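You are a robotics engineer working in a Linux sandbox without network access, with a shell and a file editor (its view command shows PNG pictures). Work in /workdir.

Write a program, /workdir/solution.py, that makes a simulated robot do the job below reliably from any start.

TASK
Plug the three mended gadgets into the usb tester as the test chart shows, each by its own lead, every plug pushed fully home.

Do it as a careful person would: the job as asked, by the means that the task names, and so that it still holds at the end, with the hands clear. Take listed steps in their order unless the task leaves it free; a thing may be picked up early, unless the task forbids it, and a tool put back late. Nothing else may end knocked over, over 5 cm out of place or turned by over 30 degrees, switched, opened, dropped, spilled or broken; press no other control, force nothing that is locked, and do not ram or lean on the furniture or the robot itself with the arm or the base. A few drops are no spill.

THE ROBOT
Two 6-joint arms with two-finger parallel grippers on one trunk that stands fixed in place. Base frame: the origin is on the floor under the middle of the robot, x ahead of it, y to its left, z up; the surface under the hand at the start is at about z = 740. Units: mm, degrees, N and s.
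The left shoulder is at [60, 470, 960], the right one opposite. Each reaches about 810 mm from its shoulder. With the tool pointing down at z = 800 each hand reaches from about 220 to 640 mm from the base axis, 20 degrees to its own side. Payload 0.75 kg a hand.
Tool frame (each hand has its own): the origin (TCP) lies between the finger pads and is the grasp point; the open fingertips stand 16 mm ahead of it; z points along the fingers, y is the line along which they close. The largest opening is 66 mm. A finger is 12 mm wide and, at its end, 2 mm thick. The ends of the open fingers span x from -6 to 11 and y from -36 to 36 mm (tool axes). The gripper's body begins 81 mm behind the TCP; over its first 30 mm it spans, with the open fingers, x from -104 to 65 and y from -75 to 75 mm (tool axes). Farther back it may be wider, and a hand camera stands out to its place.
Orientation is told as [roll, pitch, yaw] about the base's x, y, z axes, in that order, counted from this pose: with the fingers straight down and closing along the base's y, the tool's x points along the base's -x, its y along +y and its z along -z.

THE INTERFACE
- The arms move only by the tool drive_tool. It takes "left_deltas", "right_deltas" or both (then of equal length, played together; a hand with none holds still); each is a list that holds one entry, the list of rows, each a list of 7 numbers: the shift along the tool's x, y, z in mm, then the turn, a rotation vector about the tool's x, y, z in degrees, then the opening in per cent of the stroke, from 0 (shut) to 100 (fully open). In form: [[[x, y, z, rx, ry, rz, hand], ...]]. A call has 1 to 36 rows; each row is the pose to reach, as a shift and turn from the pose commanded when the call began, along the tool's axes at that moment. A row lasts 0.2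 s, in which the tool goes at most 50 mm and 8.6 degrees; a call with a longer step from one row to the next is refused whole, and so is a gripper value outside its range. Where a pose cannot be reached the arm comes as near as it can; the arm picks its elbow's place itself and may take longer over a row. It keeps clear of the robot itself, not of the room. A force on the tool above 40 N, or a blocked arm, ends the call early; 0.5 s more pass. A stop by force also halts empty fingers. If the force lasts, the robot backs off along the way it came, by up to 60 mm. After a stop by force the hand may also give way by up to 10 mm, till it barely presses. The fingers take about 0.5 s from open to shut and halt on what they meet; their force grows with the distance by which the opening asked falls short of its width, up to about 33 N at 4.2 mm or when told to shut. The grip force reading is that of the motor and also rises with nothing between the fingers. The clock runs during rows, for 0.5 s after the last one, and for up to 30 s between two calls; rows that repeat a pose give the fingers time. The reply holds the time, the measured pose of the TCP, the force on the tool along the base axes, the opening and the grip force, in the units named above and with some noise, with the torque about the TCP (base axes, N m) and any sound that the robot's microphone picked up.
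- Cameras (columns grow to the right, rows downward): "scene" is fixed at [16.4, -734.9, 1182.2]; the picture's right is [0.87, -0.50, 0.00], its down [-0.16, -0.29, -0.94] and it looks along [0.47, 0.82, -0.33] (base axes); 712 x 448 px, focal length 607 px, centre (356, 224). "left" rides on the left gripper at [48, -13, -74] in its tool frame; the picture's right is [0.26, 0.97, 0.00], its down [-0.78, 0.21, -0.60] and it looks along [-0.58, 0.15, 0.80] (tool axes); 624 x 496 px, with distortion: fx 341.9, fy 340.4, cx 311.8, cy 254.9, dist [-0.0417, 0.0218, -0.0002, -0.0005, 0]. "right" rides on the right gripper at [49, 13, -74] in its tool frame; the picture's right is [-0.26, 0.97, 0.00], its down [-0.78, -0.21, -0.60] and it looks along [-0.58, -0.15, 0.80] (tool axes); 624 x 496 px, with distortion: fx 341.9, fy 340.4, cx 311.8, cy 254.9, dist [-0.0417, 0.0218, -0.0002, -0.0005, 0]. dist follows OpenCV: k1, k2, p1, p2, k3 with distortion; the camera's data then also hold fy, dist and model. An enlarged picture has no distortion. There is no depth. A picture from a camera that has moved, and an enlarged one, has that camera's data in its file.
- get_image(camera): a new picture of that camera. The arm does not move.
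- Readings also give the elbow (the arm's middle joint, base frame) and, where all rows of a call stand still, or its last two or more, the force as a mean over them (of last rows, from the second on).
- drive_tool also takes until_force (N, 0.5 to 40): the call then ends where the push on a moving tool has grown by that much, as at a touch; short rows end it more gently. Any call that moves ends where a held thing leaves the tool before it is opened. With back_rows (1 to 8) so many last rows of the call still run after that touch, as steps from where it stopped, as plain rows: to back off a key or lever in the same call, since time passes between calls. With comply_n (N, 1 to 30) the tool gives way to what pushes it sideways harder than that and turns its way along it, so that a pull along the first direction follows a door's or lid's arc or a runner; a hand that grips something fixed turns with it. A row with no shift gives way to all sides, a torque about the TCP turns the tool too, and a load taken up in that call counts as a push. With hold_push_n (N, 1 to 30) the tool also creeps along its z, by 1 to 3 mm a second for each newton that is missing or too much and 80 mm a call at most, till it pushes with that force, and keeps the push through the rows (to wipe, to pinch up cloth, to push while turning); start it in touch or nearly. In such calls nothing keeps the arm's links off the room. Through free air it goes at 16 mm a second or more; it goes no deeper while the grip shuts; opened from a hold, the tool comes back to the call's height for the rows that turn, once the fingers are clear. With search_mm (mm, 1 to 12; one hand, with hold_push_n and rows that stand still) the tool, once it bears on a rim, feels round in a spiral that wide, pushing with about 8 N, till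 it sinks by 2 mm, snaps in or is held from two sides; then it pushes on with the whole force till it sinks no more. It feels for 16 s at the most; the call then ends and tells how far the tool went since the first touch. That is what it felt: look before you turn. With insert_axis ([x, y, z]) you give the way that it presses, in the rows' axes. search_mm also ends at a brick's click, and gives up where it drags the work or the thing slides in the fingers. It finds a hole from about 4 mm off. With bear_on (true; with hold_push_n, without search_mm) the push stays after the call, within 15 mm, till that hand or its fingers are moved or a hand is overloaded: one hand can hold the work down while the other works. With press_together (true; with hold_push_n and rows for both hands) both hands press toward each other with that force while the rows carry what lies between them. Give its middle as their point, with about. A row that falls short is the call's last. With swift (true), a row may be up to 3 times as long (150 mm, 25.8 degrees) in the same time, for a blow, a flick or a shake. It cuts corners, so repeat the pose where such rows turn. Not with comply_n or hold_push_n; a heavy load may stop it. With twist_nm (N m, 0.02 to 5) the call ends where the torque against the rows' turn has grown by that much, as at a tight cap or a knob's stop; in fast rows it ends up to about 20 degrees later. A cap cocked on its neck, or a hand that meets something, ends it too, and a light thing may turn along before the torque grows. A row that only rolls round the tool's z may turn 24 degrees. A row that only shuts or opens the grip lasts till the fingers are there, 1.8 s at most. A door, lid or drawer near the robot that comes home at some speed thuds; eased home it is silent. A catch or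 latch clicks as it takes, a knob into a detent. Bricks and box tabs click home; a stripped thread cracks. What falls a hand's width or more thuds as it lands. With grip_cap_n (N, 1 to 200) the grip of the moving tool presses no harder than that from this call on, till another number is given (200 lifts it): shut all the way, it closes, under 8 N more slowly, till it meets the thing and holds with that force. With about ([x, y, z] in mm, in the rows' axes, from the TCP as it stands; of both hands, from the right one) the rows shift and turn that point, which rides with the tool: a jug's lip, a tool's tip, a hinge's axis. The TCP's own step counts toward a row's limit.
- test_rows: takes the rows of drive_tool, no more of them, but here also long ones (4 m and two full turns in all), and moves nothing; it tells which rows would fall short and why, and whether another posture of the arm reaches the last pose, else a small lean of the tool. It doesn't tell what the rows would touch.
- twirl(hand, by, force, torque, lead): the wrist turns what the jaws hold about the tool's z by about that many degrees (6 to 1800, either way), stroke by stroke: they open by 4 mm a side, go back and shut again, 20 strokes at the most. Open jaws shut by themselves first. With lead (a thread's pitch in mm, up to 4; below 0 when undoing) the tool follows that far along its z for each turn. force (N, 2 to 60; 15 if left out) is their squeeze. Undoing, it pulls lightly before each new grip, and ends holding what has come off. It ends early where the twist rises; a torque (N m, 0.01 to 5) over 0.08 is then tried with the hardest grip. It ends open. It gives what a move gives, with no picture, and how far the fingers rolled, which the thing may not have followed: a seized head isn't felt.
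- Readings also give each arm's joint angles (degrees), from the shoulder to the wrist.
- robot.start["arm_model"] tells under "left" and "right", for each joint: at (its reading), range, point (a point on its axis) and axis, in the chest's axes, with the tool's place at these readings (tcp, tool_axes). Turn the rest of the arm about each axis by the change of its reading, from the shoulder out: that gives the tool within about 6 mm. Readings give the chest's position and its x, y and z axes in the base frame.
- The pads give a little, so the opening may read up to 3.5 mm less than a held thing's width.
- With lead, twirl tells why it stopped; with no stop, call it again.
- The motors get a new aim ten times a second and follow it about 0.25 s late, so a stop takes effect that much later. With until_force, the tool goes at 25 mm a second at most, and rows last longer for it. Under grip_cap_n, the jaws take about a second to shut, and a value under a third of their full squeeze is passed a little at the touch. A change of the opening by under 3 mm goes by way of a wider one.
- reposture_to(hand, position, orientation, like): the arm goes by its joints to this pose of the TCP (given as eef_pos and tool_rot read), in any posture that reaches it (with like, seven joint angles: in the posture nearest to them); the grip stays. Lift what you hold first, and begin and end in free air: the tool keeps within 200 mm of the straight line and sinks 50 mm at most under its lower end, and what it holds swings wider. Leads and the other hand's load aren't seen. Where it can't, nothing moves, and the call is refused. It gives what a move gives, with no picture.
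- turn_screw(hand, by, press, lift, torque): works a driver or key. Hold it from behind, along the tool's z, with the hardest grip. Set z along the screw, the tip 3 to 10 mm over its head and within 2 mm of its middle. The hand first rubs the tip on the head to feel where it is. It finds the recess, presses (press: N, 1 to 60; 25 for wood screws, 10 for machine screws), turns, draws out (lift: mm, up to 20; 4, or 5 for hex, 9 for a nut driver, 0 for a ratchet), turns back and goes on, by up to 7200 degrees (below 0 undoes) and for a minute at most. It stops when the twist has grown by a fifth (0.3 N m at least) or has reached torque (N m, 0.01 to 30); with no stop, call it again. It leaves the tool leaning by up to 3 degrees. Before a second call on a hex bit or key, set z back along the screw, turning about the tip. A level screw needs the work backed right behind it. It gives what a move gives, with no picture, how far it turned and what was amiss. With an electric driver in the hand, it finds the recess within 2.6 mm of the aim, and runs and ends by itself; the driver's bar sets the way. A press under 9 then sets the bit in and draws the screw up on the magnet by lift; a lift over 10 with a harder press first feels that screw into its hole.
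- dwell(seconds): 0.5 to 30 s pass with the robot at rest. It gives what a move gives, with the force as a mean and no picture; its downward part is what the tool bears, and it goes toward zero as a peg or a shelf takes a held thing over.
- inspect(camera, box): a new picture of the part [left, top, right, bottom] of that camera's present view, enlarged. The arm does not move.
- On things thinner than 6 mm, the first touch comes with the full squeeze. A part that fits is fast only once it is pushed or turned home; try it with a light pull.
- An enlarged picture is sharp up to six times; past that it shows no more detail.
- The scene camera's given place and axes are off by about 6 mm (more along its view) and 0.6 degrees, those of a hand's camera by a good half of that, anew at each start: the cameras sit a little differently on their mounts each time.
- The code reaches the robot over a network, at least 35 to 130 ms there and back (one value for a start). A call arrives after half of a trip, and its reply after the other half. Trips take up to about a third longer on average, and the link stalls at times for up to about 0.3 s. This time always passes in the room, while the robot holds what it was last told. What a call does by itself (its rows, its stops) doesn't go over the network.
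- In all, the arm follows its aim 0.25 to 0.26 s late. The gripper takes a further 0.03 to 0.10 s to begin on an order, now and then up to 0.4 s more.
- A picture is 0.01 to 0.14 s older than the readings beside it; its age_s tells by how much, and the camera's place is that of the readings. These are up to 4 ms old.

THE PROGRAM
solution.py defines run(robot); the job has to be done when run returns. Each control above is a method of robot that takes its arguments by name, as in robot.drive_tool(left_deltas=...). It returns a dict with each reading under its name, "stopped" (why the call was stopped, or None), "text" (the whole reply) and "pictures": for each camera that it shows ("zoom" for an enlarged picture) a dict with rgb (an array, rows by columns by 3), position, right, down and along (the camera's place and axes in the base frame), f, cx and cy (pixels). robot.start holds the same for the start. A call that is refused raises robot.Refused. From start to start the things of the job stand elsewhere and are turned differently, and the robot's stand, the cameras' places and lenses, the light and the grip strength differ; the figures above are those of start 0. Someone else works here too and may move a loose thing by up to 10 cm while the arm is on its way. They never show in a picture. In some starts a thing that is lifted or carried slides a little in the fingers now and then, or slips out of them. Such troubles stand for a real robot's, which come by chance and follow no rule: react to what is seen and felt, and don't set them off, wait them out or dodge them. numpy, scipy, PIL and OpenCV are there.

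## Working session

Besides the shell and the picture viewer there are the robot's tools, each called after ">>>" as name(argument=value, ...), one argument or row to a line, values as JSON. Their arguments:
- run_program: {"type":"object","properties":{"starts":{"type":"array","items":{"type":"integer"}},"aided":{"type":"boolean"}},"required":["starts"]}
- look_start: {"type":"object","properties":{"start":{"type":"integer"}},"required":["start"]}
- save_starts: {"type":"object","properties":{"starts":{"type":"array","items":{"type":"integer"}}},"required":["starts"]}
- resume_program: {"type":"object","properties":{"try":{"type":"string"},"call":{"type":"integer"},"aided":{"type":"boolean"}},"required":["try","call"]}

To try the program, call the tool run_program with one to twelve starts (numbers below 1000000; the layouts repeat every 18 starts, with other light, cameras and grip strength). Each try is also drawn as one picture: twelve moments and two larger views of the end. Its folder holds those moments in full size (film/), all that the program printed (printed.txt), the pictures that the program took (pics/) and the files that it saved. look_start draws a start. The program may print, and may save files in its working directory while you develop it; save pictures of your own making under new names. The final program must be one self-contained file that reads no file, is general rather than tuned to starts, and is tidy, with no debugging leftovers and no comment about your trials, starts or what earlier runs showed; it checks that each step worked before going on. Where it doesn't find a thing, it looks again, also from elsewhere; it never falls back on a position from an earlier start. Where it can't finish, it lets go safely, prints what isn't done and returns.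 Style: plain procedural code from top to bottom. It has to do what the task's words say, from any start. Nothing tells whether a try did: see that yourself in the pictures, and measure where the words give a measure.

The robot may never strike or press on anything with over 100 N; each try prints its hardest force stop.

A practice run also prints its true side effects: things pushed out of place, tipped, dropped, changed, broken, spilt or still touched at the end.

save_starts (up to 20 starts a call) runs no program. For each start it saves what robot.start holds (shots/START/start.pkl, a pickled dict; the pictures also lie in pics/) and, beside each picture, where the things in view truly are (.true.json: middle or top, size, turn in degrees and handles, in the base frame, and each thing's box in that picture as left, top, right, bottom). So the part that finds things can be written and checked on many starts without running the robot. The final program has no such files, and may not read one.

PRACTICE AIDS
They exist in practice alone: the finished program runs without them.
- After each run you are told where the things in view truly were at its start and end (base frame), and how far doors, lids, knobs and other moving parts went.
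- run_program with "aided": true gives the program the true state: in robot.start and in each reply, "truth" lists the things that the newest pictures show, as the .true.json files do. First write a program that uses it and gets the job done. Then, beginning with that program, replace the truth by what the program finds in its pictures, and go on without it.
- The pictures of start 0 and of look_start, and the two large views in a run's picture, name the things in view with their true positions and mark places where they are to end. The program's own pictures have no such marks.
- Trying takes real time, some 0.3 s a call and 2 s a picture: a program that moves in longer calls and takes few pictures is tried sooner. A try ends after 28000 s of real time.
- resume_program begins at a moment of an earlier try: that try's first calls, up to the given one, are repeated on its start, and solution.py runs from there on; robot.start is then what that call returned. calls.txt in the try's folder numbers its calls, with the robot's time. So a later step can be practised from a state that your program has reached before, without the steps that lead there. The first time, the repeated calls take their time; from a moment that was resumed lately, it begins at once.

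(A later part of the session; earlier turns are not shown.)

```bash
cd /workdir; cat src/d_look.py src/e_plan.py
```

```text
# ---------------------------------------------------------------- finding the board

def on_plane(view, camera, pixels, height):
    """Where these pixels' rays meet a level plane, for a camera with this pose."""
    directions = rays(view, pixels) @ camera[:3, :3].T
    return camera[:3, 3] + directions * (height - camera[2, 3]) / np.minimum(directions[:, 2:], -1e-3)


def match_colours(view, X, spread, pivot):
    """Moves the board (its pose in the camera's frame) in the pivot's axes till its parts lie on their colours."""
    size, camera = np.array(view['free'].shape[::-1]), inv(X)
    pixels = RANDOM.uniform(-80, size + 80, (4000, 2))
    directions = rays(view, pixels) @ camera[:3, :3].T
    distance, hit = cast(WORK, camera[:3, 3], directions)
    solid = np.isfinite(distance)
    points, material = on_plane(view, camera, pixels, -12), np.where(solid, WORK['material'][hit], OTHER)
    points[solid] = camera[:3, 3] + directions[solid] * distance[solid, None]
    near = solid | ((abs(points[:, 0] + 55) < 175) & (abs(points[:, 1]) < 340))
    points, material = apply(inv(pivot) @ X, points[near]), material[near]
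    weight = (np.bincount(material, minlength=7)[material] + 30.0) ** -0.5
    maps = view['materials'] - 0.4
    maps[..., OTHER] = 2 * view['materials'][..., OTHER] - 0.4
    maps = np.pad(cv2.GaussianBlur(maps * view['free'][..., None], (0, 0), 4), ((1, 1), (1, 1), (0, 0)))

    def score(offsets):
        spots = np.clip(np.rint(project(view, apply(pivot, moved(offsets, points)))).astype(int) + 1, 0, size + 1)
        return maps[spots[..., 1], spots[..., 0], material] @ weight / weight.sum() \
            - 0.002 * ((offsets / spread) ** 2).sum(1)

    return pivot @ twist(search(score, np.array(spread, float), 200, 9)) @ inv(pivot) @ X


def board_from_afar(view):
    """The board's pose in the base frame, with nothing known of it before; or None."""
    pixels = np.argwhere(view['materials'][..., BOARD] > 0.7)[:, ::-1]
    points = on_plane(view, view['camera'], pixels, TABLE_Z + 12)
    points = points[(abs(points[:, 0] - 450) < 350) & (abs(points[:, 1]) < 600)]
    if len(points) < 500:
        return None
    guess, best = inv(view['camera']) @ pose(position=np.median(points, 0) + [60, 0, 0]), {'count': -1}
    for attempt in range(4):
        X = match_colours(view, guess, [50, 70, 3, 0.3, 0.3, 4 + 4 * attempt], guess)
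        X = match_colours(view, X, [15, 15, 3, 0.3, 0.3, 2], X)
        found = fit(view, WORK, X, [10, 10, 5, 0.6, 0.6, 1.5], reaches=(16, 8, 4), spacing=5)
        best = max(best, found, key=lambda f: f['count'])
        if best['share'] > 0.3:
            break
    view['fit'] = best  #DEV
    T = view['camera'] @ best['pose']
    return pose(position=[*T[:2, 3], TABLE_Z + 12]) @ turn(yaw=heading(T)) if best['share'] > 0.2 else None


def hand_view(hand, picture):
    """A hand camera's view with the fingers masked. Takes over the arm's pose that came with the picture."""
    arm, view = ARMS[hand], make_view(picture)
    view['free'] = finger_mask(view, arm['mount'], arm['gap'], 8 if arm['mount share'] else 25)
    arm['angles'] = inverse(hand, view['camera'] @ inv(arm['given mount']), arm['angles'])
    return view


def locate_hand(hand, view, doubt=1):
    """Fits the board to a hand camera's view and corrects that arm's readings by it. Tells whether it fitted.

    The grid repeats itself, so a fit counts for less the farther it puts the tool from where it was thought to be.
    """
    arm, thought = ARMS[hand], where(hand)
    guess, wrist = inv(thought @ arm['mount']), inv(arm['mount']) @ shift(z=-WRIST)
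    spread, far = np.array([2, 2, 2, 0.8, 0.8, 0.8]), doubt * (25 if arm['seen'] else 60)

    def jump(found):
        return norm(difference(inv(arm['mount'] @ found['pose']), thought)[:3]) / far

    best = fit(view, WORK, guess, spread * 1.5, wrist, (32, 12, 4))
    for attempt in range(5):
        if best['share'] > 0.42 and jump(best) < 0.6 and (attempt > 1 or arm['seen']):
            break
        X = guess if attempt % 2 else match_colours(view, guess, spread * [6, 6, 4, 3, 3, 3] * doubt, wrist)
        best = max(best, fit(view, WORK, X, spread * 3, wrist, (60, 24, 8, 4)),
                   key=lambda found: found['count'] / (1 + jump(found) ** 2))
    view['fit'] = dict(best, jump=jump(best) * far)  #DEV
    if best['share'] < 0.22 or best['count'] < 40 or jump(best) > 1:
        return False
    view['board'] = best['pose']
    correct(hand, inv(arm['mount'] @ best['pose']))
    return True


def take_picture(robot, camera):
    return robot.get_image(camera=camera)['pictures'][camera]


def find_board(picture):
    """Finds the board in a picture taken from afar. Tells whether it lies elsewhere than known so far."""
    found = board_from_afar(make_view(picture))
    if found is None or 'board' in WORLD and norm(difference(found, WORLD['board']) * [1, 1, 1, 5, 5, 5]) < 20:
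        return False
    WORLD['board'] = found
    for arm in ARMS.values():
        arm.update(errors=np.zeros(12), doubt=np.diag(ERRORS ** 2), seen=False)
    return True


def look(robot, hand):
    """A view from the hand's camera with the board's pose in it."""
    for doubt in (1, 3, 1):
        view = hand_view(hand, take_picture(robot, hand))
        if locate_hand(hand, view, doubt):
            note('  look', hand, round(view['fit']['share'], 2), round(view['fit']['count']), 'jump', round(view['fit']['jump'], 1))  #DEV
            return view
        note('  LOOK FAILED', hand, view['fit']['share'])  #DEV
        if doubt > 1 and not find_board(take_picture(robot, 'scene')):
            break
    raise Trouble(f"the {hand} camera doesn't make out the board")


def look_closely(robot, hand, view, points):
    """An enlarged view of the part of a hand camera's view round these points (board frame)."""
    arm, size = ARMS[hand], np.array(view['free'].shape[::-1])
    pixels = project(view, apply(view['board'], points))
    half = size / 2 * np.clip(((np.ptp(pixels, axis=0) + 40) / size).max(), 1 / 3, 1)
    middle = np.clip((pixels.min(0) + pixels.max(0)) / 2, half, size - half)
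    box = np.r_[middle - half, middle + half].astype(int).tolist()
    close = make_view(robot.inspect(camera=hand, box=box)['pictures']['zoom'])
    before = where(hand)
    arm['angles'] = inverse(hand, close['camera'] @ inv(arm['given mount']), arm['angles'])
    close['board'] = inv(where(hand) @ inv(before) @ inv(view['board']))
    return close


def calibrate_mount(hand, view):
    """Finds where the camera sits on the hand from the open fingertips, if they stand out clearly."""
    arm, whole = ARMS[hand], dict(view, free=np.ones_like(view['free']))
    found = max((fit(whole, finger_model(hand, arm['gap']), inv(arm['given mount']), [3, 3, 3, 0.02, 0.02, 0.02],
                     reaches=(40, 12, 4), spacing=3) for _ in range(3)), key=lambda f: f['count'])
    view['fingers'] = found  #DEV
    if found['share'] > max(0.55, arm['mount share']):
        arm['mount'], arm['mount share'] = inv(found['pose']), found['share']
        view['free'] = finger_mask(view, arm['mount'], arm['gap'], 8)
        locate_hand(hand, view)


# ---------------------------------------------------------------- finding the plugs

def colour_map(view, colour):
    """How well each pixel fits a lead's colour; 0 on the fingers and on the devices."""
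    clear = view['free'].copy()
    for low, high, material in zip(WORK['low'], WORK['high'], WORK['material']):
        corners = apply(view['board'], [np.where(k, high + 1.5, low - 1.5) for k in np.ndindex(2, 2, 2)])
        if material not in (BOARD, WOOD) and corners[:, 2].min() > 5:
            cv2.fillConvexPoly(clear, cv2.convexHull(np.rint(project(view, corners)).astype(np.int32)), 0)
    return view['materials'][..., COLOURS[colour]] * clear


def shape_scores(view, colours, kind, poses):
    """For plugs with these poses (board frame): how well the colour fills body and lead and ends beside them.

    Bare board where the lead should run counts against a pose, as a shiny tip may pass for the start of a lead.
    """
    def shown(image, points):
        points = np.array(points) @ poses[:, :3, :3].transpose(0, 2, 1) + poses[:, None, :3, 3]
        return sample(image, project(view, apply(view['board'], points)))

    width, height, tip = PLUGS[kind][:3]
    y, z = width / 2, height / 2 - 1
    side = [(-19, 6.5), (-10, y + 1.7), (-3, y + 1.7), (3, y + 1.7), (10, y + 1.7), (16.5, y - 0.5), (tip + 18, 2)]
    body = shown(colours, [(a, b, c) for a in (-12, -4, 4, 12) for b in (1.5 - y, 0, y - 1.5) for c in (-z, z)])
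    lead = shown(colours, [(a, 0, -1) for a in (-17, -21, -25, -29, -33)])
    beside = shown(colours, [(a, s * b, c) for c in (-z, z) for s in (-1, 1) for a, b in side])
    bare = shown(view['materials'][..., BOARD], [(a, b, -1) for a in (-25, -29, -33) for b in (-3, 0, 3)])
    return 0.75 * body.mean(1) + 0.25 * lead.mean(1) - 0.3 * bare.reshape(-1, 3, 3).min(2).mean(1) \
        - 0.75 * beside.reshape(-1, 2, 2, len(side)).min(1).mean(2).max(1)


def best_plug(view, colour, colours, kind, poses):
    """Of plugs with these poses the one that the view shows best, fitted to its edges: a score and the pose."""
    scores = shape_scores(view, colours, kind, poses)
    if scores.max() < 0.3:
        return 0, None
    found = fit(view, plug_model(kind, COLOURS[colour]), view['board'] @ poses[scores.argmax()],
                [3, 2, 0.3, 0.7, 0.7, 6], reaches=(14, 4), spacing=3)
    P = inv(view['board']) @ found['pose']
    return (shape_scores(view, colours, kind, P[None])[0] + found['share']) / 2, P


def lying(kind, x, y, yaw):
    return shift(x, y, PLUGS[kind][1] / 2) @ turn(yaw=yaw)


def around(P, distances, angles):
    """The poses that lie these distances along and across P and are turned by these angles."""
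    places = np.array([P @ shift(x, y) for x in distances for y in distances])
    return (places[:, None] @ [turn(yaw=angle) for angle in angles]).reshape(-1, 4, 4)


def plugs_in_view(view, colour, kinds):
    """The plugs of this colour that lie in the view: for each a score, its kind and its pose, the best first."""
    colours = colour_map(view, colour)
    x, y = np.mgrid[-175:52, -280:281]
    ground = apply(view['board'], np.dstack([x, y, np.full(x.shape, 5.5)]))
    mask = (sample(colours, project(view, ground)) > 0.45) & (ground[..., 2] > 20) & (norm(ground, axis=2) < 420)
    mask = cv2.morphologyEx(mask.astype(np.uint8), cv2.MORPH_CLOSE, np.ones((3, 3)))
    wide = cv2.morphologyEx(mask, cv2.MORPH_OPEN, cv2.getStructuringElement(cv2.MORPH_ELLIPSE, (33, 33)))
    mask[(cv2.dilate(wide, np.ones((7, 7))) > 0) | (x < -HALF_BOARD[0]) | (abs(y) > HALF_BOARD[1])] = 0
    thickness = cv2.GaussianBlur(cv2.distanceTransform(np.pad(mask, 1), cv2.DIST_L2, 5)[1:-1, 1:-1], (0, 0), 1.5)
    found = []
    for _ in range(10):
        spot = np.unravel_index(thickness.argmax(), thickness.shape)
        if thickness[spot] < 3:
            break
        thickness[np.hypot(x - x[spot], y - y[spot]) < 16] = 0
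        for kind in kinds:
            poses = around(lying(kind, x[spot], y[spot], 0), range(-6, 7, 3), range(0, 360, 10))
            score, P = best_plug(view, colour, colours, kind, poses)
            if score > 0.45:
                found.append((score, kind, P))
    found.sort(key=lambda plug: -plug[0])
    return [plug for k, plug in enumerate(found) if all(norm(plug[2][:2, 3] - P[:2, 3]) > 16 for _, _, P in found[:k])]


def lead_beside(view, colour, kind, P):
    """Whether another lead runs where the fingers would close on a plug that lies at P."""
    others = sum(colour_map(view, other) for other in COLOURS if other != colour)
    points = [(x, y, -3) for x in range(-6, 7, 2) for y in range(-18, 19) if abs(y) >= PLUGS[kind][0] / 2 + 3]
    return (sample(others, project(view, apply(view['board'] @ P, points))) > 0.9).sum() > 3


def meeting_point(eyes, points):
    """The point nearest to the lines of sight that run from these eyes through these points."""
    across = [np.eye(3) - np.outer(sight, sight) for sight in unit(np.subtract(points, eyes))]
    return np.linalg.solve(sum(across), sum(A @ eye for A, eye in zip(across, eyes)))


def held_plug(view, close, hand, colour, kind, held):
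    """The pose of the plug between the fingers in the tool frame, from its last known one; None if it isn't there."""
    camera, wide = inv(ARMS[hand]['mount']), [4, 0.8, 4, 0.5, 8, 0.7]
    whole, model = dict(view, free=np.ones_like(view['free'])), plug_model(kind, OTHER)
    rough = fit(whole, plug_model(kind, COLOURS[colour]), camera @ held, wide, reaches=(40, 12, 4), spacing=3)['pose']
    tries = [(camera @ held, [1.5, 0.6, 1.5, 0.5, 3, 0.7], 30), (camera @ held, wide, 70),
             (rough, [2, 0.6, 2, 0.5, 4, 0.7], 40)]
    found = max((fit(close, model, X, spread, reaches=(reach, 14, 5), spacing=5) for X, spread, reach in tries),
                key=lambda f: f['count'])
    close['held'] = found  #DEV
    return inv(camera) @ found['pose'] if found['share'] > 0.17 else None


def socket_in_view(close, socket, share=0.6):
    """The pose of a socket's mouth (board frame) if this share of its rim shows, or None. Its device has some play."""
    mouth, hole = seat(socket) @ shift(HALF_BODY), {'edges': hole_edges(SOCKETS[socket][2])}
    found = max((fit(close, hole, close['board'] @ mouth, [1.2, 1.2, 0.2, 0.1, 0.1, 0.1], reaches=(reach, 12, 4),
                     spacing=3) for reach in (20, 40)), key=lambda f: f['count'])
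    close['hole'] = found  #DEV
    return shift(*(inv(close['board']) @ found['pose'])[:3, 3]) if found['share'] > share else None


def plug_in_socket(view, colour, socket):
    """How well the view shows a plug of this colour sticking in the socket, however deep, and that plug's pose."""
    kind, colours = SOCKETS[socket][2], view['materials'][..., COLOURS[colour]] * view['free']
    poses = np.array([seat(socket) @ shift(HALF_BODY, y) @ turn(0, pitch, yaw) @ shift(x - HALF_BODY)
                      for x in range(2 - PLUGS[kind][2], 3) for y in (-1, 0, 1) for pitch in (0, -6)
                      for yaw in range(-12, 13, 4)])
    score, P = best_plug(view, colour, colours, kind, poses)
    note('  in socket', socket, float(score), P is not None and untwist(inv(seat(socket)) @ P))  #DEV
    return score, P


# ---------------------------------------------------------------- choosing a grasp

def grasp_on(kind, pitch, backward=False):
    """The tool's pose in the plug's frame: fingers on the body's sides, leaning back, their ends just off the board."""
    cos, sin = np.cos(np.radians(pitch)), np.sin(np.radians(pitch))
    place = shift(5.5 - 3.3 * cos - 16.4 * sin, 0, 1.5 + 16.4 * cos + max(7.1 * sin, -3.3 * sin) - PLUGS[kind][1] / 2)
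    return turn(yaw=180 * backward) @ place @ turn(pitch=-pitch) @ DOWN


def seat(socket):
    """The pose of a plug that is fully home."""
    return shift(FRONT - HALF_BODY, SOCKETS[socket][1], SOCKET_Z)


def hand_is_clear(T, gap, room):
    """Whether fingers, gripper body and camera stay off the devices and their cleats at this tool pose."""
    y = gap / 2
    finger = [(x, y + out * k, z) for x, out, z in ((7, 2, 16), (-3, 2, 16), (12, 12, -10), (-8, 12, -10),
                                                    (18, 20, -35), (-14, 20, -35), (29, 42, -60), (-18, 42, -60))
              for k in (0, 1)]
    body = [(x, y, -81) for x in (-104, -70, -35, 0, 35, 65) for y in (0, 25, 50, 75)] + [(82, 30, -66), (82, 0, -66)]
    points = apply(T, np.vstack([finger + body, np.array(finger + body) * [1, -1, 1]]))[:, None]
    inside = ((points > WORK['low'] - room) & (points < WORK['high'] + room)).all(2)
    return not inside[:, WORK['material'] != BOARD].any()


def strain(hand, T, gap, room=4):
    """How awkward a tool pose is for an arm: 0 if it is easy, infinite if it can't be taken."""
    arm, distance = ARMS[hand], wrist_distance(hand, T)
    if distance > LONGEST_REACH + 8 - 2 * room or not hand_is_clear(T, gap, room):
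        return np.inf
    angles = posture(hand, T)
    miss = difference(tool_at(hand, angles, arm['errors']), T)
    if norm(miss) > 1 or min(angles[4], *(angles - arm['range'][0]), *(arm['range'][1] - angles)) < room:
        return np.inf
    return max(0, distance - 545) / 10 + max(0, 20 - angles[4]) / 5


def direct_grasp(socket, P):
    """The hand and the grasp with which a plug that lies at P goes straight into its socket, or None."""
    kind, best = SOCKETS[socket][2], (np.inf, None)
    for hand in HANDS:
        for pitch in (30, 35, 25, 40, 20):
            G = grasp_on(kind, pitch)
            cost = abs(pitch - 30) / 6 + strain(hand, seat(socket) @ G, PLUGS[kind][0])
            if cost < best[0]:
                best = min(best, (cost + strain(hand, P @ G, OPEN) / 2, (hand, G)), key=lambda option: option[0])
    return best[1]


def socket_grasp(socket):
    """The hand and the grasp for a plug that sticks in its socket."""
    grasp = direct_grasp(socket, seat(socket))
    if grasp is None:
        raise Trouble(f'no hand reaches {socket}')
    return grasp


def crowding(view, P):
    """How much of the place that a plug at P and the fingers round it need is seen to be other than bare board."""
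    points = apply(view['board'] @ P, [(x, y, -4) for x in range(-10, 31, 4) for y in range(-20, 21, 4)])
    pixels = project(view, points)
    return (sample(view['free'], pixels) * (1 - sample(view['materials'][..., BOARD], pixels)) + 0.04 *
            (1 - sample(view['free'], pixels))).mean()


def relay(view, colour, socket, P):
    """A hand, a grasp and a place to move a plug to, so that it can be plugged in from there."""
    kind = SOCKETS[socket][2]
    others = [T[:3, 3] for name, T in WORLD['plugs'].items() if name != (colour, kind)]
    far_end = [T[:3, 3] for name, T in WORLD['plugs'].items() if name[0] == colour and name[1] != kind]
    slack = [max(300, norm(apply(P, [-24, 0, 0]) - end)) for end in far_end]
    places = [lying(kind, x, y, yaw) for x in (-140, -115, -90, -65, -40) for y in range(-220, 221, 20)
              for yaw in (-90, -45, 0, 45, 90)]
    places = [Q for Q in places if norm(Q[:2, 3] - P[:2, 3]) > 15 and all(norm(Q[:3, 3] - o) > 45 for o in others)
              and all(norm(apply(Q, [-24, 0, 0]) - end) <= length for end, length in zip(far_end, slack))]
    places.sort(key=lambda Q: norm(Q[:2, 3] - P[:2, 3]) + abs(heading(inv(P) @ Q)) + 1250 * crowding(view, Q))
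    grasps = [(strain(hand, P @ G, OPEN) + abs(pitch - 25) / 15 + 2 * backward + abs(along), hand, G)
              for hand in HANDS for backward in (False, True) for pitch in (30, 15, 0, -15) for along in (0, -8, 8)
              for G in [shift(along) @ grasp_on(kind, pitch, backward)]]
    grasps = sorted((g for g in grasps if np.isfinite(g[0])), key=lambda g: g[0])
    for spare in (25, 10):
        takers = [hand for hand in HANDS if wrist_distance(hand, seat(socket) @ grasp_on(kind, 40)) < LONGEST_REACH]
        for _, hand, G in grasps:
            roll = posture(hand, P @ G)[5]
            for Q in places:
                near = min(wrist_distance(taker, Q @ grasp_on(kind, 30)) for taker in takers) if takers else np.inf
                if max(near, wrist_distance(hand, Q @ G)) < LONGEST_REACH - spare \
                        and np.isfinite(strain(hand, Q @ G, OPEN)) and abs(posture(hand, Q @ G)[5] - roll) < 200 \
                        and direct_grasp(socket, Q):
                    return hand, G, Q
    raise Trouble(f'no hand gets the {colour} {kind} plug to its socket')
run 036 (faults5, disturbed logic, src_v6): 162,165,166,167 reported home; 168 tipped the zapper (5 force stops) - to analyse
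```

View /workdir/start0/pics/000_scene.png

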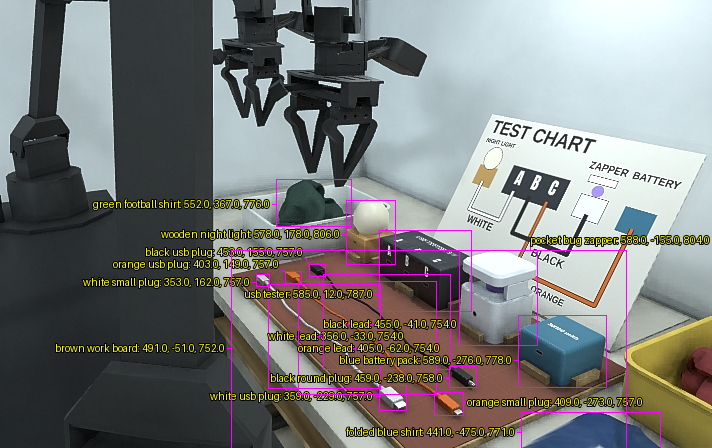

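```bash
cd /workdir; cat dev/faults4.py; echo ------; cat dev/faults5.py; echo ------; cat dev/hook.py; echo -----; cat dev/final.py; cat dev/lint.py
```

```text
# ---- development: part-way pull-out of one seated plug (faults2), on top of random drops (faults)

# ---- development: pulls a seated plug part of the way or all the way out again
_free_hands = free_hands
PULL = {'done': False}
def free_hands(robot, lay_down=True):
    seed = int(abs(robot.start['left_eef_pos'][0] * 10 + robot.start['right_eef_pos'][1] * 1000))
    count, far = 1 + seed % 6, 0
    for hand in HANDS:
        if not lay_down and not PULL['done'] and len(WORLD['done']) >= count and ARMS[hand]['opening'] == 0 and ARMS[hand]['gap'] > 8:
            PULL['done'] = True; keep, FAULT['left'] = FAULT['left'], 0
            for k in range(20):
                r = drive(robot, hand, [shift(*-1.5 * WORLD['board'][:3, 0]) @ ARMS[hand]['command']], speed=1.3, rest=2)
                if 'pop' in str(r.get('heard')): break
            relax(robot, hand)
            if far: move(robot, hand, [shift(-25) @ where(hand)], speed=5)
            FAULT['left'] = keep
            note('PULLED', count, far, k, brief(where(hand) @ DOWN))
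    return _free_hands(robot, lay_down)

# ---- development: drops at random moments
_drive = drive
FAULT = {'left': 3, 'rng': None}
def drive(robot, hand, commands, opening=None, speed=35, rest=0):
    arm = ARMS[hand]
    if FAULT['rng'] is None: FAULT['rng'] = np.random.default_rng(int(abs(robot.start['left_eef_pos'][0] * 10 + robot.start['right_eef_pos'][1] * 1000)))
    rng = FAULT['rng']
    if FAULT['left'] and arm['opening'] == 0 and opening is None and arm['gap'] > 3 and commands and rng.random() < {20: .3, 3: .07, 1.3: .05}.get(speed, 0):
        FAULT['left'] -= 1
        k = rng.integers(1, len(commands)) if len(commands) > 1 else 0
        before = commands[k - 1] if k else arm['command']
        r = _drive(robot, hand, commands[:k] + [before @ twist(untwist(inv(before) @ commands[k]) * rng.random())], None, speed, 1)
        if 'snap' in str(r.get('heard')): return r
        note('FAULT', speed, brief(where(hand) @ DOWN))
        _drive(robot, hand, [], arm['gap'] + 8, rest=6)
        if speed != 1.3: _drive(robot, hand, [], 0, rest=4)
        else:
            _drive(robot, hand, [arm['command'] @ shift(z=-25)], speed=8, rest=1); _drive(robot, hand, [], 0, rest=4)
        raise Trouble('fake slip')
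    return _drive(robot, hand, commands, opening, speed, rest)
------

# ---- development: lets plugs fall over leads that are already plugged in
_carry = carry
DROP = {'rng': None, 'count': {}}
def carry(robot, hand, kind, held, goals):
    if DROP['rng'] is None: DROP['rng'] = np.random.default_rng(int(abs(robot.start['left_eef_pos'][0] * 10 + robot.start['right_eef_pos'][1] * 1000)))
    rng = DROP['rng']
    target = min(SOCKETS, key=lambda s: abs(SOCKETS[s][1] - goals[0][1, 3]))
    limit = {'port C': 3, 'port A': 2, 'battery': 1}.get(target, 0)
    if abs(goals[0][2, 3] - SOCKET_Z) < 1 and DROP['count'].get(target, 0) < limit:
        DROP['count'][target] = DROP['count'].get(target, 0) + 1
        for _ in range(50):
            y = {'port C': [62, 62, -105], 'port A': [62, 62, 10], 'battery': [-105]}[target]
            y = rng.choice(y); side = 1 if target == 'port A' else -1
            yaw = rng.uniform(0, 70) * (1 if target != 'port A' else -1) * (1 if y > 0 or target == 'battery' else 0.3)
            T = shift(rng.uniform(-50, 5), y + rng.uniform(-8, 8), rng.uniform(45, 60)) @ turn(yaw=yaw) @ shift(rng.uniform(-5, 18))
            if np.isfinite(strain(hand, T @ inv(held), 30)): break
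        else:
            return _carry(robot, hand, kind, held, goals)
        _carry(robot, hand, kind, held, [T])
        note('FAULT', target, brief(T))
        drive(robot, hand, [], ARMS[hand]['gap'] + 8, rest=6); drive(robot, hand, [], 0, rest=4)
        raise Trouble('fake slip')
    return _carry(robot, hand, kind, held, goals)
------


# ---- development hooks
import pickle, time, copy, traceback
np.set_printoptions(suppress=True, linewidth=220, precision=2)
LOG = []
_f = open('log.txt', 'w')
def note(*a):
    print(f'[{len(LOG)}]', *[round(x, 2) if isinstance(x, float) else x for x in a], file=_f, flush=True)
def state():
    return copy.deepcopy({'arms': ARMS, 'world': {k: v for k, v in WORLD.items()}})
class Proxy:
    def __init__(s, robot): s.robot = robot; s.start = robot.start; s.Refused = robot.Refused; s.truth = robot.start.get('truth'); s.last = robot.start; s.B = None
    def __getattr__(s, name):
        def call(**kw):
            before = state()
            r = getattr(s.robot, name)(**kw)
            q = dict(r); q['pictures'] = {k: {a: b for a, b in p.items() if a != 'rgb'} for k, p in r.get('pictures', {}).items()}
            LOG.append((name, kw, q, before))
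            if r.get('truth'): s.truth = r['truth']
            if 'left_eef_pos' in r: s.last = r
            if r.get('stopped') or r.get('heard', 'snap') != 'snap': note('TEXT', r.get('stopped'), r.get('heard'))
            return r
        return call
def dump(robot):
    pickle.dump({'start': robot.start, 'log': LOG}, open('log.pkl', 'wb'))
def true_thing(robot, name):
    t = [t for t in robot.truth if t['name'] == name]
    return t[0] if t else None
def true_board(robot):
    b = [t for t in robot.start['truth'] if t['name'] == 'brown work board'][0]
    return shift(*b['centre'][:2], 752) @ turn(yaw=b['yaw'] + 90)
def brief(T):
    return np.r_[T[:3, 3], Rotation.from_matrix(T[:3, :3]).as_euler('xyz', degrees=True)]
def status(robot, hand, goal=None, tag=''):
    r = robot.last
    note(tag, 'at', brief(where(hand) @ DOWN), 'miss', difference(where(hand), goal) if goal is not None else '', 'F', r[hand + '_contact_force'], 'gap', r[hand + '_finger_gap'], r[hand + '_finger_force'], 't', r['t'])
def zoom_at(robot, hand, view, point, z):
    u, v = project(view, np.array(point))
    w, h = 312 / z, 248 / z
    u, v = np.clip(u, w, 624 - w), np.clip(v, h, 496 - h)
    return make_view(robot.inspect(camera=hand, box=[int(u - w), int(v - h), int(u + w), int(v + h)])['pictures']['zoom'])
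def check(robot, colour, kind):
    t = true_thing(robot, f'{colour} {kind} plug') if robot.truth else None
    if not t: return ''
    b = true_thing(robot, 'brown work board')
    if b: robot.B = shift(*b['centre'][:2], 752) @ turn(yaw=b['yaw'] + 90)
    return f"truth {apply(inv(robot.B), t['centre']).round(0)} {(t['yaw'] + 90 - heading(robot.B) + 180) % 360 - 180:.0f} tilt {t['tilt']} {t['foot_top_z']}"
def dev_zoom(robot, hand, view, held):
    if ZOOMS: zoom_at(robot, hand, view, apply(inv(ARMS[hand]['mount']) @ held, [0, 0, 0]), 3)
ZOOMS = False
trial = run
def run(robot):
    robot = Proxy(robot); t0 = time.time(); c0 = time.process_time()
    try: trial(robot)
    except Exception: note(traceback.format_exc()); print(traceback.format_exc())
    note('END', robot.last['t'], time.time() - t0, time.process_time() - c0)
    dump(robot)
-----
from dbg import *
# how each plug sits in its device at the end of an aided try: depth short of home, sideways, height, yaw, tilt
DEV={'tester':'usb tester','night light':'wooden night light','zapper':'pocket bug zapper','battery':'blue battery pack'}
for d in sorted(glob.glob(f'/workdir/runs/{sys.argv[1]}*')):
    D=pickle.load(open(d+'/log.pkl','rb')); T={}
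    for r in [D['start']]+[e[2] for e in D['log']]:
        for t in r.get('truth') or []: T[t['name']]=t
    o=[]
    for c,s in ENDS:
        dev,y,k=SOCKETS[s]; t=T[DEV[dev]]; p=T[f'{c} {k} plug']; F=shift(*t['centre'][:2],752)@turn(yaw=t['yaw']+90)
        q=apply(inv(F),p['centre'])-[-DEVICES[dev][2]/2-14,y-DEVICES[dev][0],33.5]
        o.append(f"{s[-5:]} {q[0]:.0f},{q[1]:.0f},{q[2]:.0f} y{p['yaw']-t['yaw']:.0f} t{p['tilt']-90}"+(f" DEV t{t['tilt']}" if t['tilt']>1 else ''))
    print(d.split('/')[-1],' | '.join(o))
import ast,builtins,sys,symtable
src=open('/workdir/solution.py').read(); tree=ast.parse(src); top=symtable.symtable(src,'s','exec')
defined={s.get_name() for s in top.get_symbols() if s.is_assigned() or s.is_imported() or s.is_namespace()}
used=set()
def walk(t):
    for s in t.get_symbols():
        n=s.get_name()
        if s.is_referenced() and (s.is_global() or t is top):
            used.add(n)
            if n not in defined and not hasattr(builtins,n): print('undefined',n,'in',t.get_name())
        if t is not top and s.is_local() and n in defined: print('shadows',n,'in',t.get_name())
    for c in t.get_children(): walk(c)
walk(top); print('unused',defined-used)
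for f in ast.walk(tree):
    if isinstance(f,ast.FunctionDef):
        st={n.id for n in ast.walk(f) if isinstance(n,ast.Name) and isinstance(n.ctx,ast.Store)}|{a.arg for a in f.args.args}
        ld={n.id for n in ast.walk(f) if isinstance(n,ast.Name) and isinstance(n.ctx,ast.Load)}
        if st-ld-{'_'}: print('unused local',f.name,st-ld-{'_'})
```

```bash
cd /workdir; cat src/b_vision.py
```

```text
# ---------------------------------------------------------------- pictures

def make_view(picture):
    """A picture without distortion, with its camera's pose as read and maps of what its pixels may show."""
    rgb, f = picture['rgb'], picture['f']
    centre = np.array([picture['cx'], picture['cy']]) - 0.5
    if 'dist' in picture:
        lens, plain = (np.array([[f, 0, centre[0]], [0, fy, centre[1]], [0, 0, 1]]) for fy in (picture['fy'], f))
        maps = cv2.initUndistortRectifyMap(lens, np.array(picture['dist'], float), None, plain, rgb.shape[1::-1],
                                           cv2.CV_32FC1)
        rgb = cv2.remap(rgb, *maps, cv2.INTER_CUBIC, borderMode=cv2.BORDER_REPLICATE)
    rgb = rgb.astype(np.float32)
    axes = Rotation.from_matrix(np.c_[picture['right'], picture['down'], picture['along']]).as_matrix()
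    return {'rgb': rgb, 'f': f, 'centre': centre, 'camera': pose(axes, picture['position']),
            'log': cv2.GaussianBlur(np.log(rgb + 12), (0, 0), 0.7), 'materials': materials(rgb),
            'free': np.ones(rgb.shape[:2], np.float32)}


def project(view, points):
    return view['centre'] + view['f'] * points[..., :2] / np.maximum(points[..., 2:], 1)


def rays(view, pixels):
    return np.c_[(pixels - view['centre']) / view['f'], np.ones(len(pixels))]


def sample(image, pixels, border=cv2.BORDER_CONSTANT):
    shape = pixels.shape[:-1]
    grid = pixels.astype(np.float32).reshape(-1, shape[-1], 2)
    return cv2.remap(image, grid, None, cv2.INTER_LINEAR, borderMode=border).reshape(shape + image.shape[2:])


def ramp(x, low, high):
    return np.clip((x - low) / (high - low), 0, 1)


def materials(rgb):
    """How well each pixel fits each material. The brown board sets the colour balance and the brightness."""
    soft = cv2.GaussianBlur(rgb, (0, 0), 1)
    log = np.log(soft + 4)
    red, yellow, light = log[..., 0] - log[..., 1], log[..., 1] - log[..., 2], soft.mean(2) / 90
    brown = (red > 0.25) & (red < 0.62) & (yellow > 0) & (yellow < 0.35) & (light > 0.35)
    if brown.sum() > 500:
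        red, yellow = red - np.median(red[brown]) + 0.43, yellow - np.median(yellow[brown]) + 0.16
        light = light / np.median(light[brown])

    def near(red0, yellow0, red_spread, yellow_spread):
        return np.exp(-((red - red0) / red_spread) ** 4 - ((yellow - yellow0) / yellow_spread) ** 4)

    lit = ramp(light, 0.35, 0.5)
    board = near(0.43, 0.15, 0.17, 0.17) * lit
    dark = ramp(light, 1.2, 0.85) * ramp(abs(red), 0.35, 0.25) * ramp(yellow, 0.35, 0.25)
    return np.dstack([board, near(0.24, 0.52, 0.2, 0.25) * lit, dark, near(0, 0.03, 0.17, 0.2) * ramp(light, 0.9, 1.2),
                      ramp(red, -0.2, -0.35), ramp(red, 0.3, 0.42) * ramp(yellow, 0.32, 0.44) * lit,
                      (1 - board) / 2]).astype(np.float32)


# ---------------------------------------------------------------- models
# An edge is a table with a row for each point on it: the point, the step to the next one, two normals, a radius, the
# kind and the material. An OUTLINE is a rounded corner between the faces with those normals and shows where it is
# the silhouette. A RIDGE is a thin light line and a STEP a rise in brightness along the second normal, both in a
# face with the first normal.

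def line(start, end, normal, second, kind, material, radius=0, pitch=1.0):
    start, span = np.array(start, float), np.subtract(end, start)
    count = max(2, int(norm(span) / pitch))
    part = (np.arange(count) + 0.5) / count
    return np.c_[start + np.outer(part, span), np.tile(np.r_[span / count, normal, second], (count, 1)),
                 np.interp(part, [0, 1], np.broadcast_to(radius, 2)), np.tile([kind, material], (count, 1))]


def block(low, high, radius, material, axes=(0, 1, 2), pitch=1.0):
    """The outlines of a rounded block that run along the given axes."""
    core, axis, edges = np.array([np.add(low, radius), np.subtract(high, radius)]), np.eye(3), []
    for k in axes:
        i, j = (k + 1) % 3, (k + 2) % 3
        for a, b in np.ndindex(2, 2):
            corner = core[a, i] * axis[i] + core[b, j] * axis[j]
            edges.append(line(corner + core[0, k] * axis[k], corner + core[1, k] * axis[k], (2 * a - 1) * axis[i],
                              (2 * b - 1) * axis[j], OUTLINE, material, radius, pitch))
    return np.vstack(edges)


def hole_edges(kind):
    """The rim of a socket, in the frame of a plug whose tip touches it."""
    width, height = HOLES[kind]
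    if kind == 'round':
        outward = [np.array([0, np.cos(a), np.sin(a)]) for a in np.arange(16) * np.pi / 8]
        sides = [(n * width, np.cross(n, [0.5, 0, 0]), n) for n in outward]
    else:
        sides = [((0, 0, s * height), (0, width - 0.7, 0), (0, 0, s)) for s in (-1, 1)]
        sides += [((0, s * width, 0), (0, 0, height - 0.7), (0, s, 0)) for s in (-1, 1)]
    return np.vstack([line(np.subtract(middle, half), np.add(middle, half), (-1, 0, 0), n, STEP, DARK, pitch=0.3)
                      for middle, half, n in sides])


def placed(edges, T):
    edges = edges.copy()
    edges[:, :12] = (edges[:, :12].reshape(-1, 4, 3) @ T[:3, :3].T).reshape(-1, 12)
    edges[:, :3] += T[:3, 3]
    return edges


def board_model():
    """The board with its grid, its cleats and its devices: edges and solid blocks."""
    (a, b), up, blocks = HALF_BOARD, (0, 0, 1), []
    edges = [line((x, -b, 0), (x, b, 0), up, (1, 0, 0), RIDGE, BOARD, 0.3) for x in np.arange(-3, 4) * GRID - 5.9]
    edges += [line((-a, y, 0), (a, y, 0), up, (0, 1, 0), RIDGE, BOARD, 0.3) for y in np.arange(-5, 6) * GRID + 5]
    for start, end, (x, y) in (((-a, -b, 0), (-a, b, 0), (-0.02, 0)), ((-a, b, 0), (a, b, 0), (0, 0.02)),
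                               ((-a, -b, 0), (a, -b, 0), (0, -0.02))):
        edges.append(line(start, end, (x, y, 1), (x, y, -1), OUTLINE, BOARD))
    for y, half, depth, height, radius, material in DEVICES.values():
        middle = FRONT + depth / 2
        blocks += [((FRONT, y - half, -radius), (FRONT + depth, y + half, height), radius, material),
                   ((FRONT - 8.6, y - 22.1, 0), (FRONT - 1.25, y + 22.1, 12), 1, WOOD),
                   ((middle - 22, y - half - 8.6, 0), (middle + 22, y - half - 1.25, 12), 1, WOOD),
                   ((middle - 22, y + half + 1.25, 0), (middle + 22, y + half + 8.6, 12), 1, WOOD)]
    edges += [block(*solid, axes=(2,) if solid[3] == LIGHT else (0, 1, 2)) for solid in blocks]
    edges += [placed(hole_edges(kind), shift(FRONT, y, SOCKET_Z)) for _, y, kind in SOCKETS.values()]
    blocks += [((-a, -b, -12), (a, b, 0), 0, BOARD), ((55, -145, 90), (135, -65, 105), 0, LIGHT),
               ((66, 204, 50), (114, 252, 105), 0, LIGHT)]
    low, high, _, material = (np.array(column) for column in zip(*blocks))
    return {'edges': np.vstack(edges), 'low': low + 0.5, 'high': high - 0.5, 'material': material}


def plug_model(kind, material):
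    """A plug's body, its sleeve and its metal tip: for each the points whose hull it is, and its material."""
    width, height, _, tip_width, tip_height, length = PLUGS[kind]
    about, up = np.meshgrid(np.radians(np.arange(0.1, 360, 10)), np.radians(np.arange(-89.9, 91, 15)))
    ball = np.c_[np.sin(up.ravel()), (np.cos(up) * np.cos(about)).ravel(), (np.cos(up) * np.sin(about)).ravel()]
    ring = np.c_[np.zeros(36), np.cos(about[0]), np.sin(about[0])]
    body = np.sign(ball) * (np.array([HALF_BODY, width / 2, height / 2]) - CORNER) + CORNER * ball
    sleeve = np.vstack([ring * SLEEVE[0] - [HALF_BODY, 0, 0], ring * SLEEVE[1] - [HALF_BODY + SLEEVE[2], 0, 0]])
    section = (ring if kind == 'round' else np.sign(ring)) * [0, tip_width / 2, tip_height / 2]
    tip = np.vstack([section + [HALF_BODY, 0, 0], section + [HALF_BODY + length, 0, 0]])
    return {'parts': [(sleeve, material), (body, material), (tip, OTHER)]}


def finger_model(hand, gap):
    """The edges of the two fingertips in the tool frame."""
    edges = []
    corners = ([(12.2, 12.5, -10), (7.1, 0.2, 16.4), (-3.3, -0.1, 16.4), (-8.2, 0.9, -10)],
               [(12.3, 11.4, -10), (6.9, 0.3, 16.2), (-3.4, 0.2, 16.2), (-8.2, -0.1, -10)])
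    for side, finger in zip((-SIDE[hand], SIDE[hand]), corners):
        outer, near, far, inner = (np.array(finger) + [0, gap / 2, 0]) * [1, side, 1]
        edges += [line(near + (outer - near) * 0.08, outer, (1, 0, -1), (0.3, side, 0.6), STEP, DARK),
                  line(0.8 * near + 0.2 * far, 0.2 * near + 0.8 * far, (0, -side, 0), (0, 0, 1), STEP, DARK, pitch=0.6),
                  line(far + (inner - far) * 0.08, inner, (0, -side, 0), (-1, 0, 0), STEP, DARK)]
    return {'edges': np.vstack(edges)}


def finger_mask(view, mount, gap, grow):
    """1 where the fingers don't hide the view."""
    free = np.ones(view['rgb'].shape[:2], np.uint8)
    parts = ([(7, 0, 16), (-3.4, 0, 16), (7, 1, 16), (-3.4, 1, 16), (18, 0, -42), (18, 24, -42), (-17, 0, -55),
              (-17, 20, -55)],
             [(18, 0, -42), (18, 22, -42), (29, 0, -54), (29, 22, -54), (26, 0, -64), (26, 22, -64), (-17, 0, -55),
              (-17, 22, -55)])
    for side in (-1, 1):
        for part in parts:
            pixels = project(view, apply(inv(mount), (np.array(part) + [0, gap / 2, 0]) * [1, side, 1]))
            cv2.fillConvexPoly(free, cv2.convexHull(np.rint(pixels).astype(np.int32)), 0)
    return cv2.erode(free, np.ones((2 * grow + 1, 2 * grow + 1), np.uint8)).astype(np.float32)


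WORK = board_model()


# ---------------------------------------------------------------- fitting a model to a picture

def cast(model, eye, directions):
    """How far each ray goes till it meets a block, and that block's number."""
    directions = np.where(abs(directions) < 1e-9, 1e-9, directions)[:, None]
    a, b = (model['low'] - eye) / directions, (model['high'] - eye) / directions
    near, far = np.minimum(a, b).max(2), np.maximum(a, b).min(2)
    distance = np.where((near < far) & (near > 0), near, np.inf)
    return distance.min(1), distance.argmin(1)


def search(score, spread, count, rounds):
    """The offset with the best score, by drawing offsets again and again round the best ones so far."""
    mean, shape = np.zeros(len(spread)), np.diag(spread)
    for k in range(rounds):
        offsets = mean + RANDOM.standard_normal((count * (4 if k == 0 else 1), len(spread))) @ shape.T
        offsets[0] = mean
        best = offsets[np.argsort(-score(offsets))[:count // 10]]
        step, mean = best.mean(0) - mean, best.mean(0)
        shape = np.linalg.cholesky(1.2 * np.cov(best.T) + np.diag(0.03 * spread) ** 2 + 0.3 * np.outer(step, step))
    return mean


def moved(offsets, points):
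    """The points as each of the offsets (a shift and a rotation vector) would move them."""
    rotations = Rotation.from_rotvec(offsets[:, 3:], degrees=True).as_matrix()
    return points @ rotations.transpose(0, 2, 1) + offsets[:, None, :3]


def visible_edges(view, model, X, spacing):
    """Edge points in view, about spacing pixels apart: the points, their pixels, outward normals there, their rows."""
    edges, eye = model['edges'], inv(X)[:3, 3]
    points, step, first, second = (edges[:, k:k + 3] for k in (0, 3, 6, 9))
    outline = edges[:, 13] == OUTLINE
    outward = unit(np.cross(step, points - eye))
    outward *= np.where((outward * (second + first * outline[:, None])).sum(1) < 0, -1, 1)[:, None]
    facing = [(unit(eye - points) * normal).sum(1) for normal in (first, second)]
    shown = np.where(outline, facing[0] * facing[1] <= 0, facing[0] > 0.1)
    points = points + outward * (edges[:, 12] * outline)[:, None]
    pixels = project(view, apply(X, points))
    shown &= (apply(X, points)[:, 2] > 20) & (pixels > 3).all(1) & (pixels + 4 < view['free'].shape[::-1]).all(1)
    rows = np.flatnonzero(shown)
    along = project(view, apply(X, points[rows] + step[rows])) - pixels[rows]
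    keep = np.diff(np.cumsum(np.minimum(norm(along, axis=1), spacing)) // spacing, prepend=0) > 0
    if 'low' in model:
        sight = points[rows[keep]] - eye
        keep[keep] = cast(model, eye, unit(sight))[0] > norm(sight, axis=1) - 0.5
    rows, normals = rows[keep], unit(along[keep])[:, ::-1] * [1, -1]
    ahead = project(view, apply(X, points[rows] + outward[rows])) - pixels[rows]
    return points[rows], pixels[rows], normals * np.sign((ahead * normals).sum(1))[:, None], edges[rows, 12:]


def visible_outlines(view, model, X, spacing):
    """The same for a model made of convex parts, each of which hides those listed after it."""
    found, hulls = [], []
    for corners, material in model['parts']:
        hull = cv2.convexHull(project(view, apply(X, corners)).astype(np.float32), returnPoints=False)[:, 0]
        corners = corners[np.r_[hull, hull[0]]]
        outline = project(view, apply(X, corners))
        way = np.r_[0, np.cumsum(norm(np.diff(outline, axis=0), axis=1))]
        outward, places = unit(np.diff(outline, axis=0))[:, ::-1] * [1, -1], np.arange(0.1, way[-1], spacing)
        points = np.array([np.interp(places, way, column) for column in corners.T]).T
        pixels, normals = project(view, apply(X, points)), outward[np.searchsorted(way, places) - 1]
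        shown = (pixels > 3).all(1) & (pixels + 4 < view['free'].shape[::-1]).all(1)
        for other, sides in hulls:
            shown &= ((pixels[:, None] - other) * sides).sum(2).max(1) > 2
        hulls.append((outline[:-1], outward))
        found.append(np.c_[points, pixels, normals, np.tile([0, OUTLINE, material], (len(points), 1))][shown])
    return np.split(np.vstack(found), [3, 5, 7], axis=1)


def saturate(x, half):
    return np.maximum(x, 0) ** 2 / (np.maximum(x, 0) ** 2 + half ** 2)


def edge_candidates(view, model, X, reach, spacing):
    """For each edge point in view the four places within reach along its normal that look most like it."""
    points, pixels, normals, traits = (visible_outlines if 'parts' in model else visible_edges)(view, model, X, spacing)
    if len(points) < 6:
        return None
    kind, material, row, pad = traits[:, 1:2], traits[:, 2:].astype(int), np.arange(len(points))[:, None], 8
    steps = np.arange(-reach - pad, reach + pad + 1)
    path = pixels[:, None] + steps[:, None] * normals[:, None]
    aside = (normals[:, ::-1] * [1, -1] * np.where(kind == RIDGE, 0.3, 0.12) * spacing)[:, None]
    colour = sum(sample(view['log'], path + k * aside, cv2.BORDER_REPLICATE) for k in range(-2, 3)) / 5
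    fits = sample(view['materials'], path)[row, np.arange(len(steps)), material]
    free, light = sample(view['free'], path) > 0.99, colour.mean(2)

    def at(profile, offset):
        return profile[row, np.arange(pad, len(steps) - pad) + offset]

    slope = at(colour, 1) - at(colour, -1)
    side = np.clip(np.rint(traits[:, 0] * view['f'] / apply(X, points)[:, 2] + 1.8), 2, pad).astype(int)[:, None]
    strength = np.select([kind == OUTLINE, kind == RIDGE],
                         [norm(slope, axis=2), at(light, 0) - (at(light, -side) + at(light, side)) / 2], slope.mean(2))
    ridge = at(light, 0) - np.maximum(at(light, -side), at(light, side))
    on_board = np.minimum(at(fits, -side), at(fits, side)) * np.minimum(at(fits, -pad), at(fits, pad))
    worth = np.select([kind == OUTLINE, kind == RIDGE],
                      [saturate(strength, 0.12) * (0.15 + 0.85 * at(fits, -3)) * (1 - 0.6 * at(fits, 3)),
                       saturate(ridge, 0.008) * (1 - saturate(ridge, 0.15)) * on_board], saturate(strength, 0.1))
    free = at(free, -3) & at(free, 3)
    before, peak, after = strength[:, :-2], strength[:, 1:-1], strength[:, 2:]
    worth = (worth * free)[:, 1:-1] * ((peak > before) & (peak >= after))
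    offsets = steps[pad + 1:-pad - 1] + 0.5 * (before - after) / np.minimum(before - 2 * peak + after, -1e-9)
    best = np.argsort(-worth, axis=1)[:, :4]
    worth, offsets = worth[row, best], np.where(worth[row, best] > 0, offsets[row, best], 0)
    use = free[:, reach] | (worth[:, 0] > 0.1)
    return (points[use], pixels[use], normals[use], offsets[use], worth[use]) if use.sum() >= 6 else None


def fit(view, model, guess, spread, pivot=None, reaches=(30, 8, 4), spacing=8, noise=1.5):
    """Moves a model (its pose in the camera's frame) till its edges lie on the picture's.

    It shifts along and turns about the pivot's axes, by about spread at most. Gives the pose, the share of the edge
    points that were found and their count.
    """
    spread, pivot = np.array(spread, float), guess if pivot is None else pivot
    result = {'pose': guess, 'share': 0, 'count': 0}
    for reach in reaches:
        X = result['pose']
        found = edge_candidates(view, model, X, reach, spacing)
        if found is None:
            break
        points, pixels, normals, offsets, worth = found
        nudged = apply(pivot, moved(np.eye(6) * 0.01, apply(inv(pivot) @ X, points)))
        slopes = ((project(view, nudged) - pixels) * normals).sum(2).T / 0.01
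        so_far, step, width = untwist(inv(pivot) @ X @ inv(guess) @ pivot), np.zeros(6), max(1, reach / 8)

        def score(steps):
            miss = ((steps @ slopes.T)[..., None] - offsets).astype(np.float32) / width
            return (worth / (1 + miss * miss)).max(2).sum(1) - noise * (((steps + so_far) / spread) ** 2).sum(1) / 2

        if reach > 10:
            step = search(score, spread, 200, 8)
        for tolerance in np.geomspace(width, 0.7, 8):
            miss = offsets - (slopes @ step)[:, None]
            weight = worth * np.exp(-0.5 * (miss / tolerance) ** 2)
            weight /= (weight.sum(1, keepdims=True) + 0.25) * noise ** 2
            certainty = slopes.T @ (slopes * weight.sum(1)[:, None]) + np.diag(spread ** -2)
            step = step + np.linalg.solve(certainty, slopes.T @ (weight * miss).sum(1) - (step + so_far) / spread ** 2)
        hits = (worth * (abs(offsets - (slopes @ step)[:, None]) < 1.3)).max(1)
        result = {'pose': pivot @ twist(step) @ inv(pivot) @ X, 'share': hits.mean(), 'count': hits.sum()}
        result.update(points=points, hits=hits, doubt=np.sqrt(np.diag(inv(certainty))))  #DEV
    return result
```

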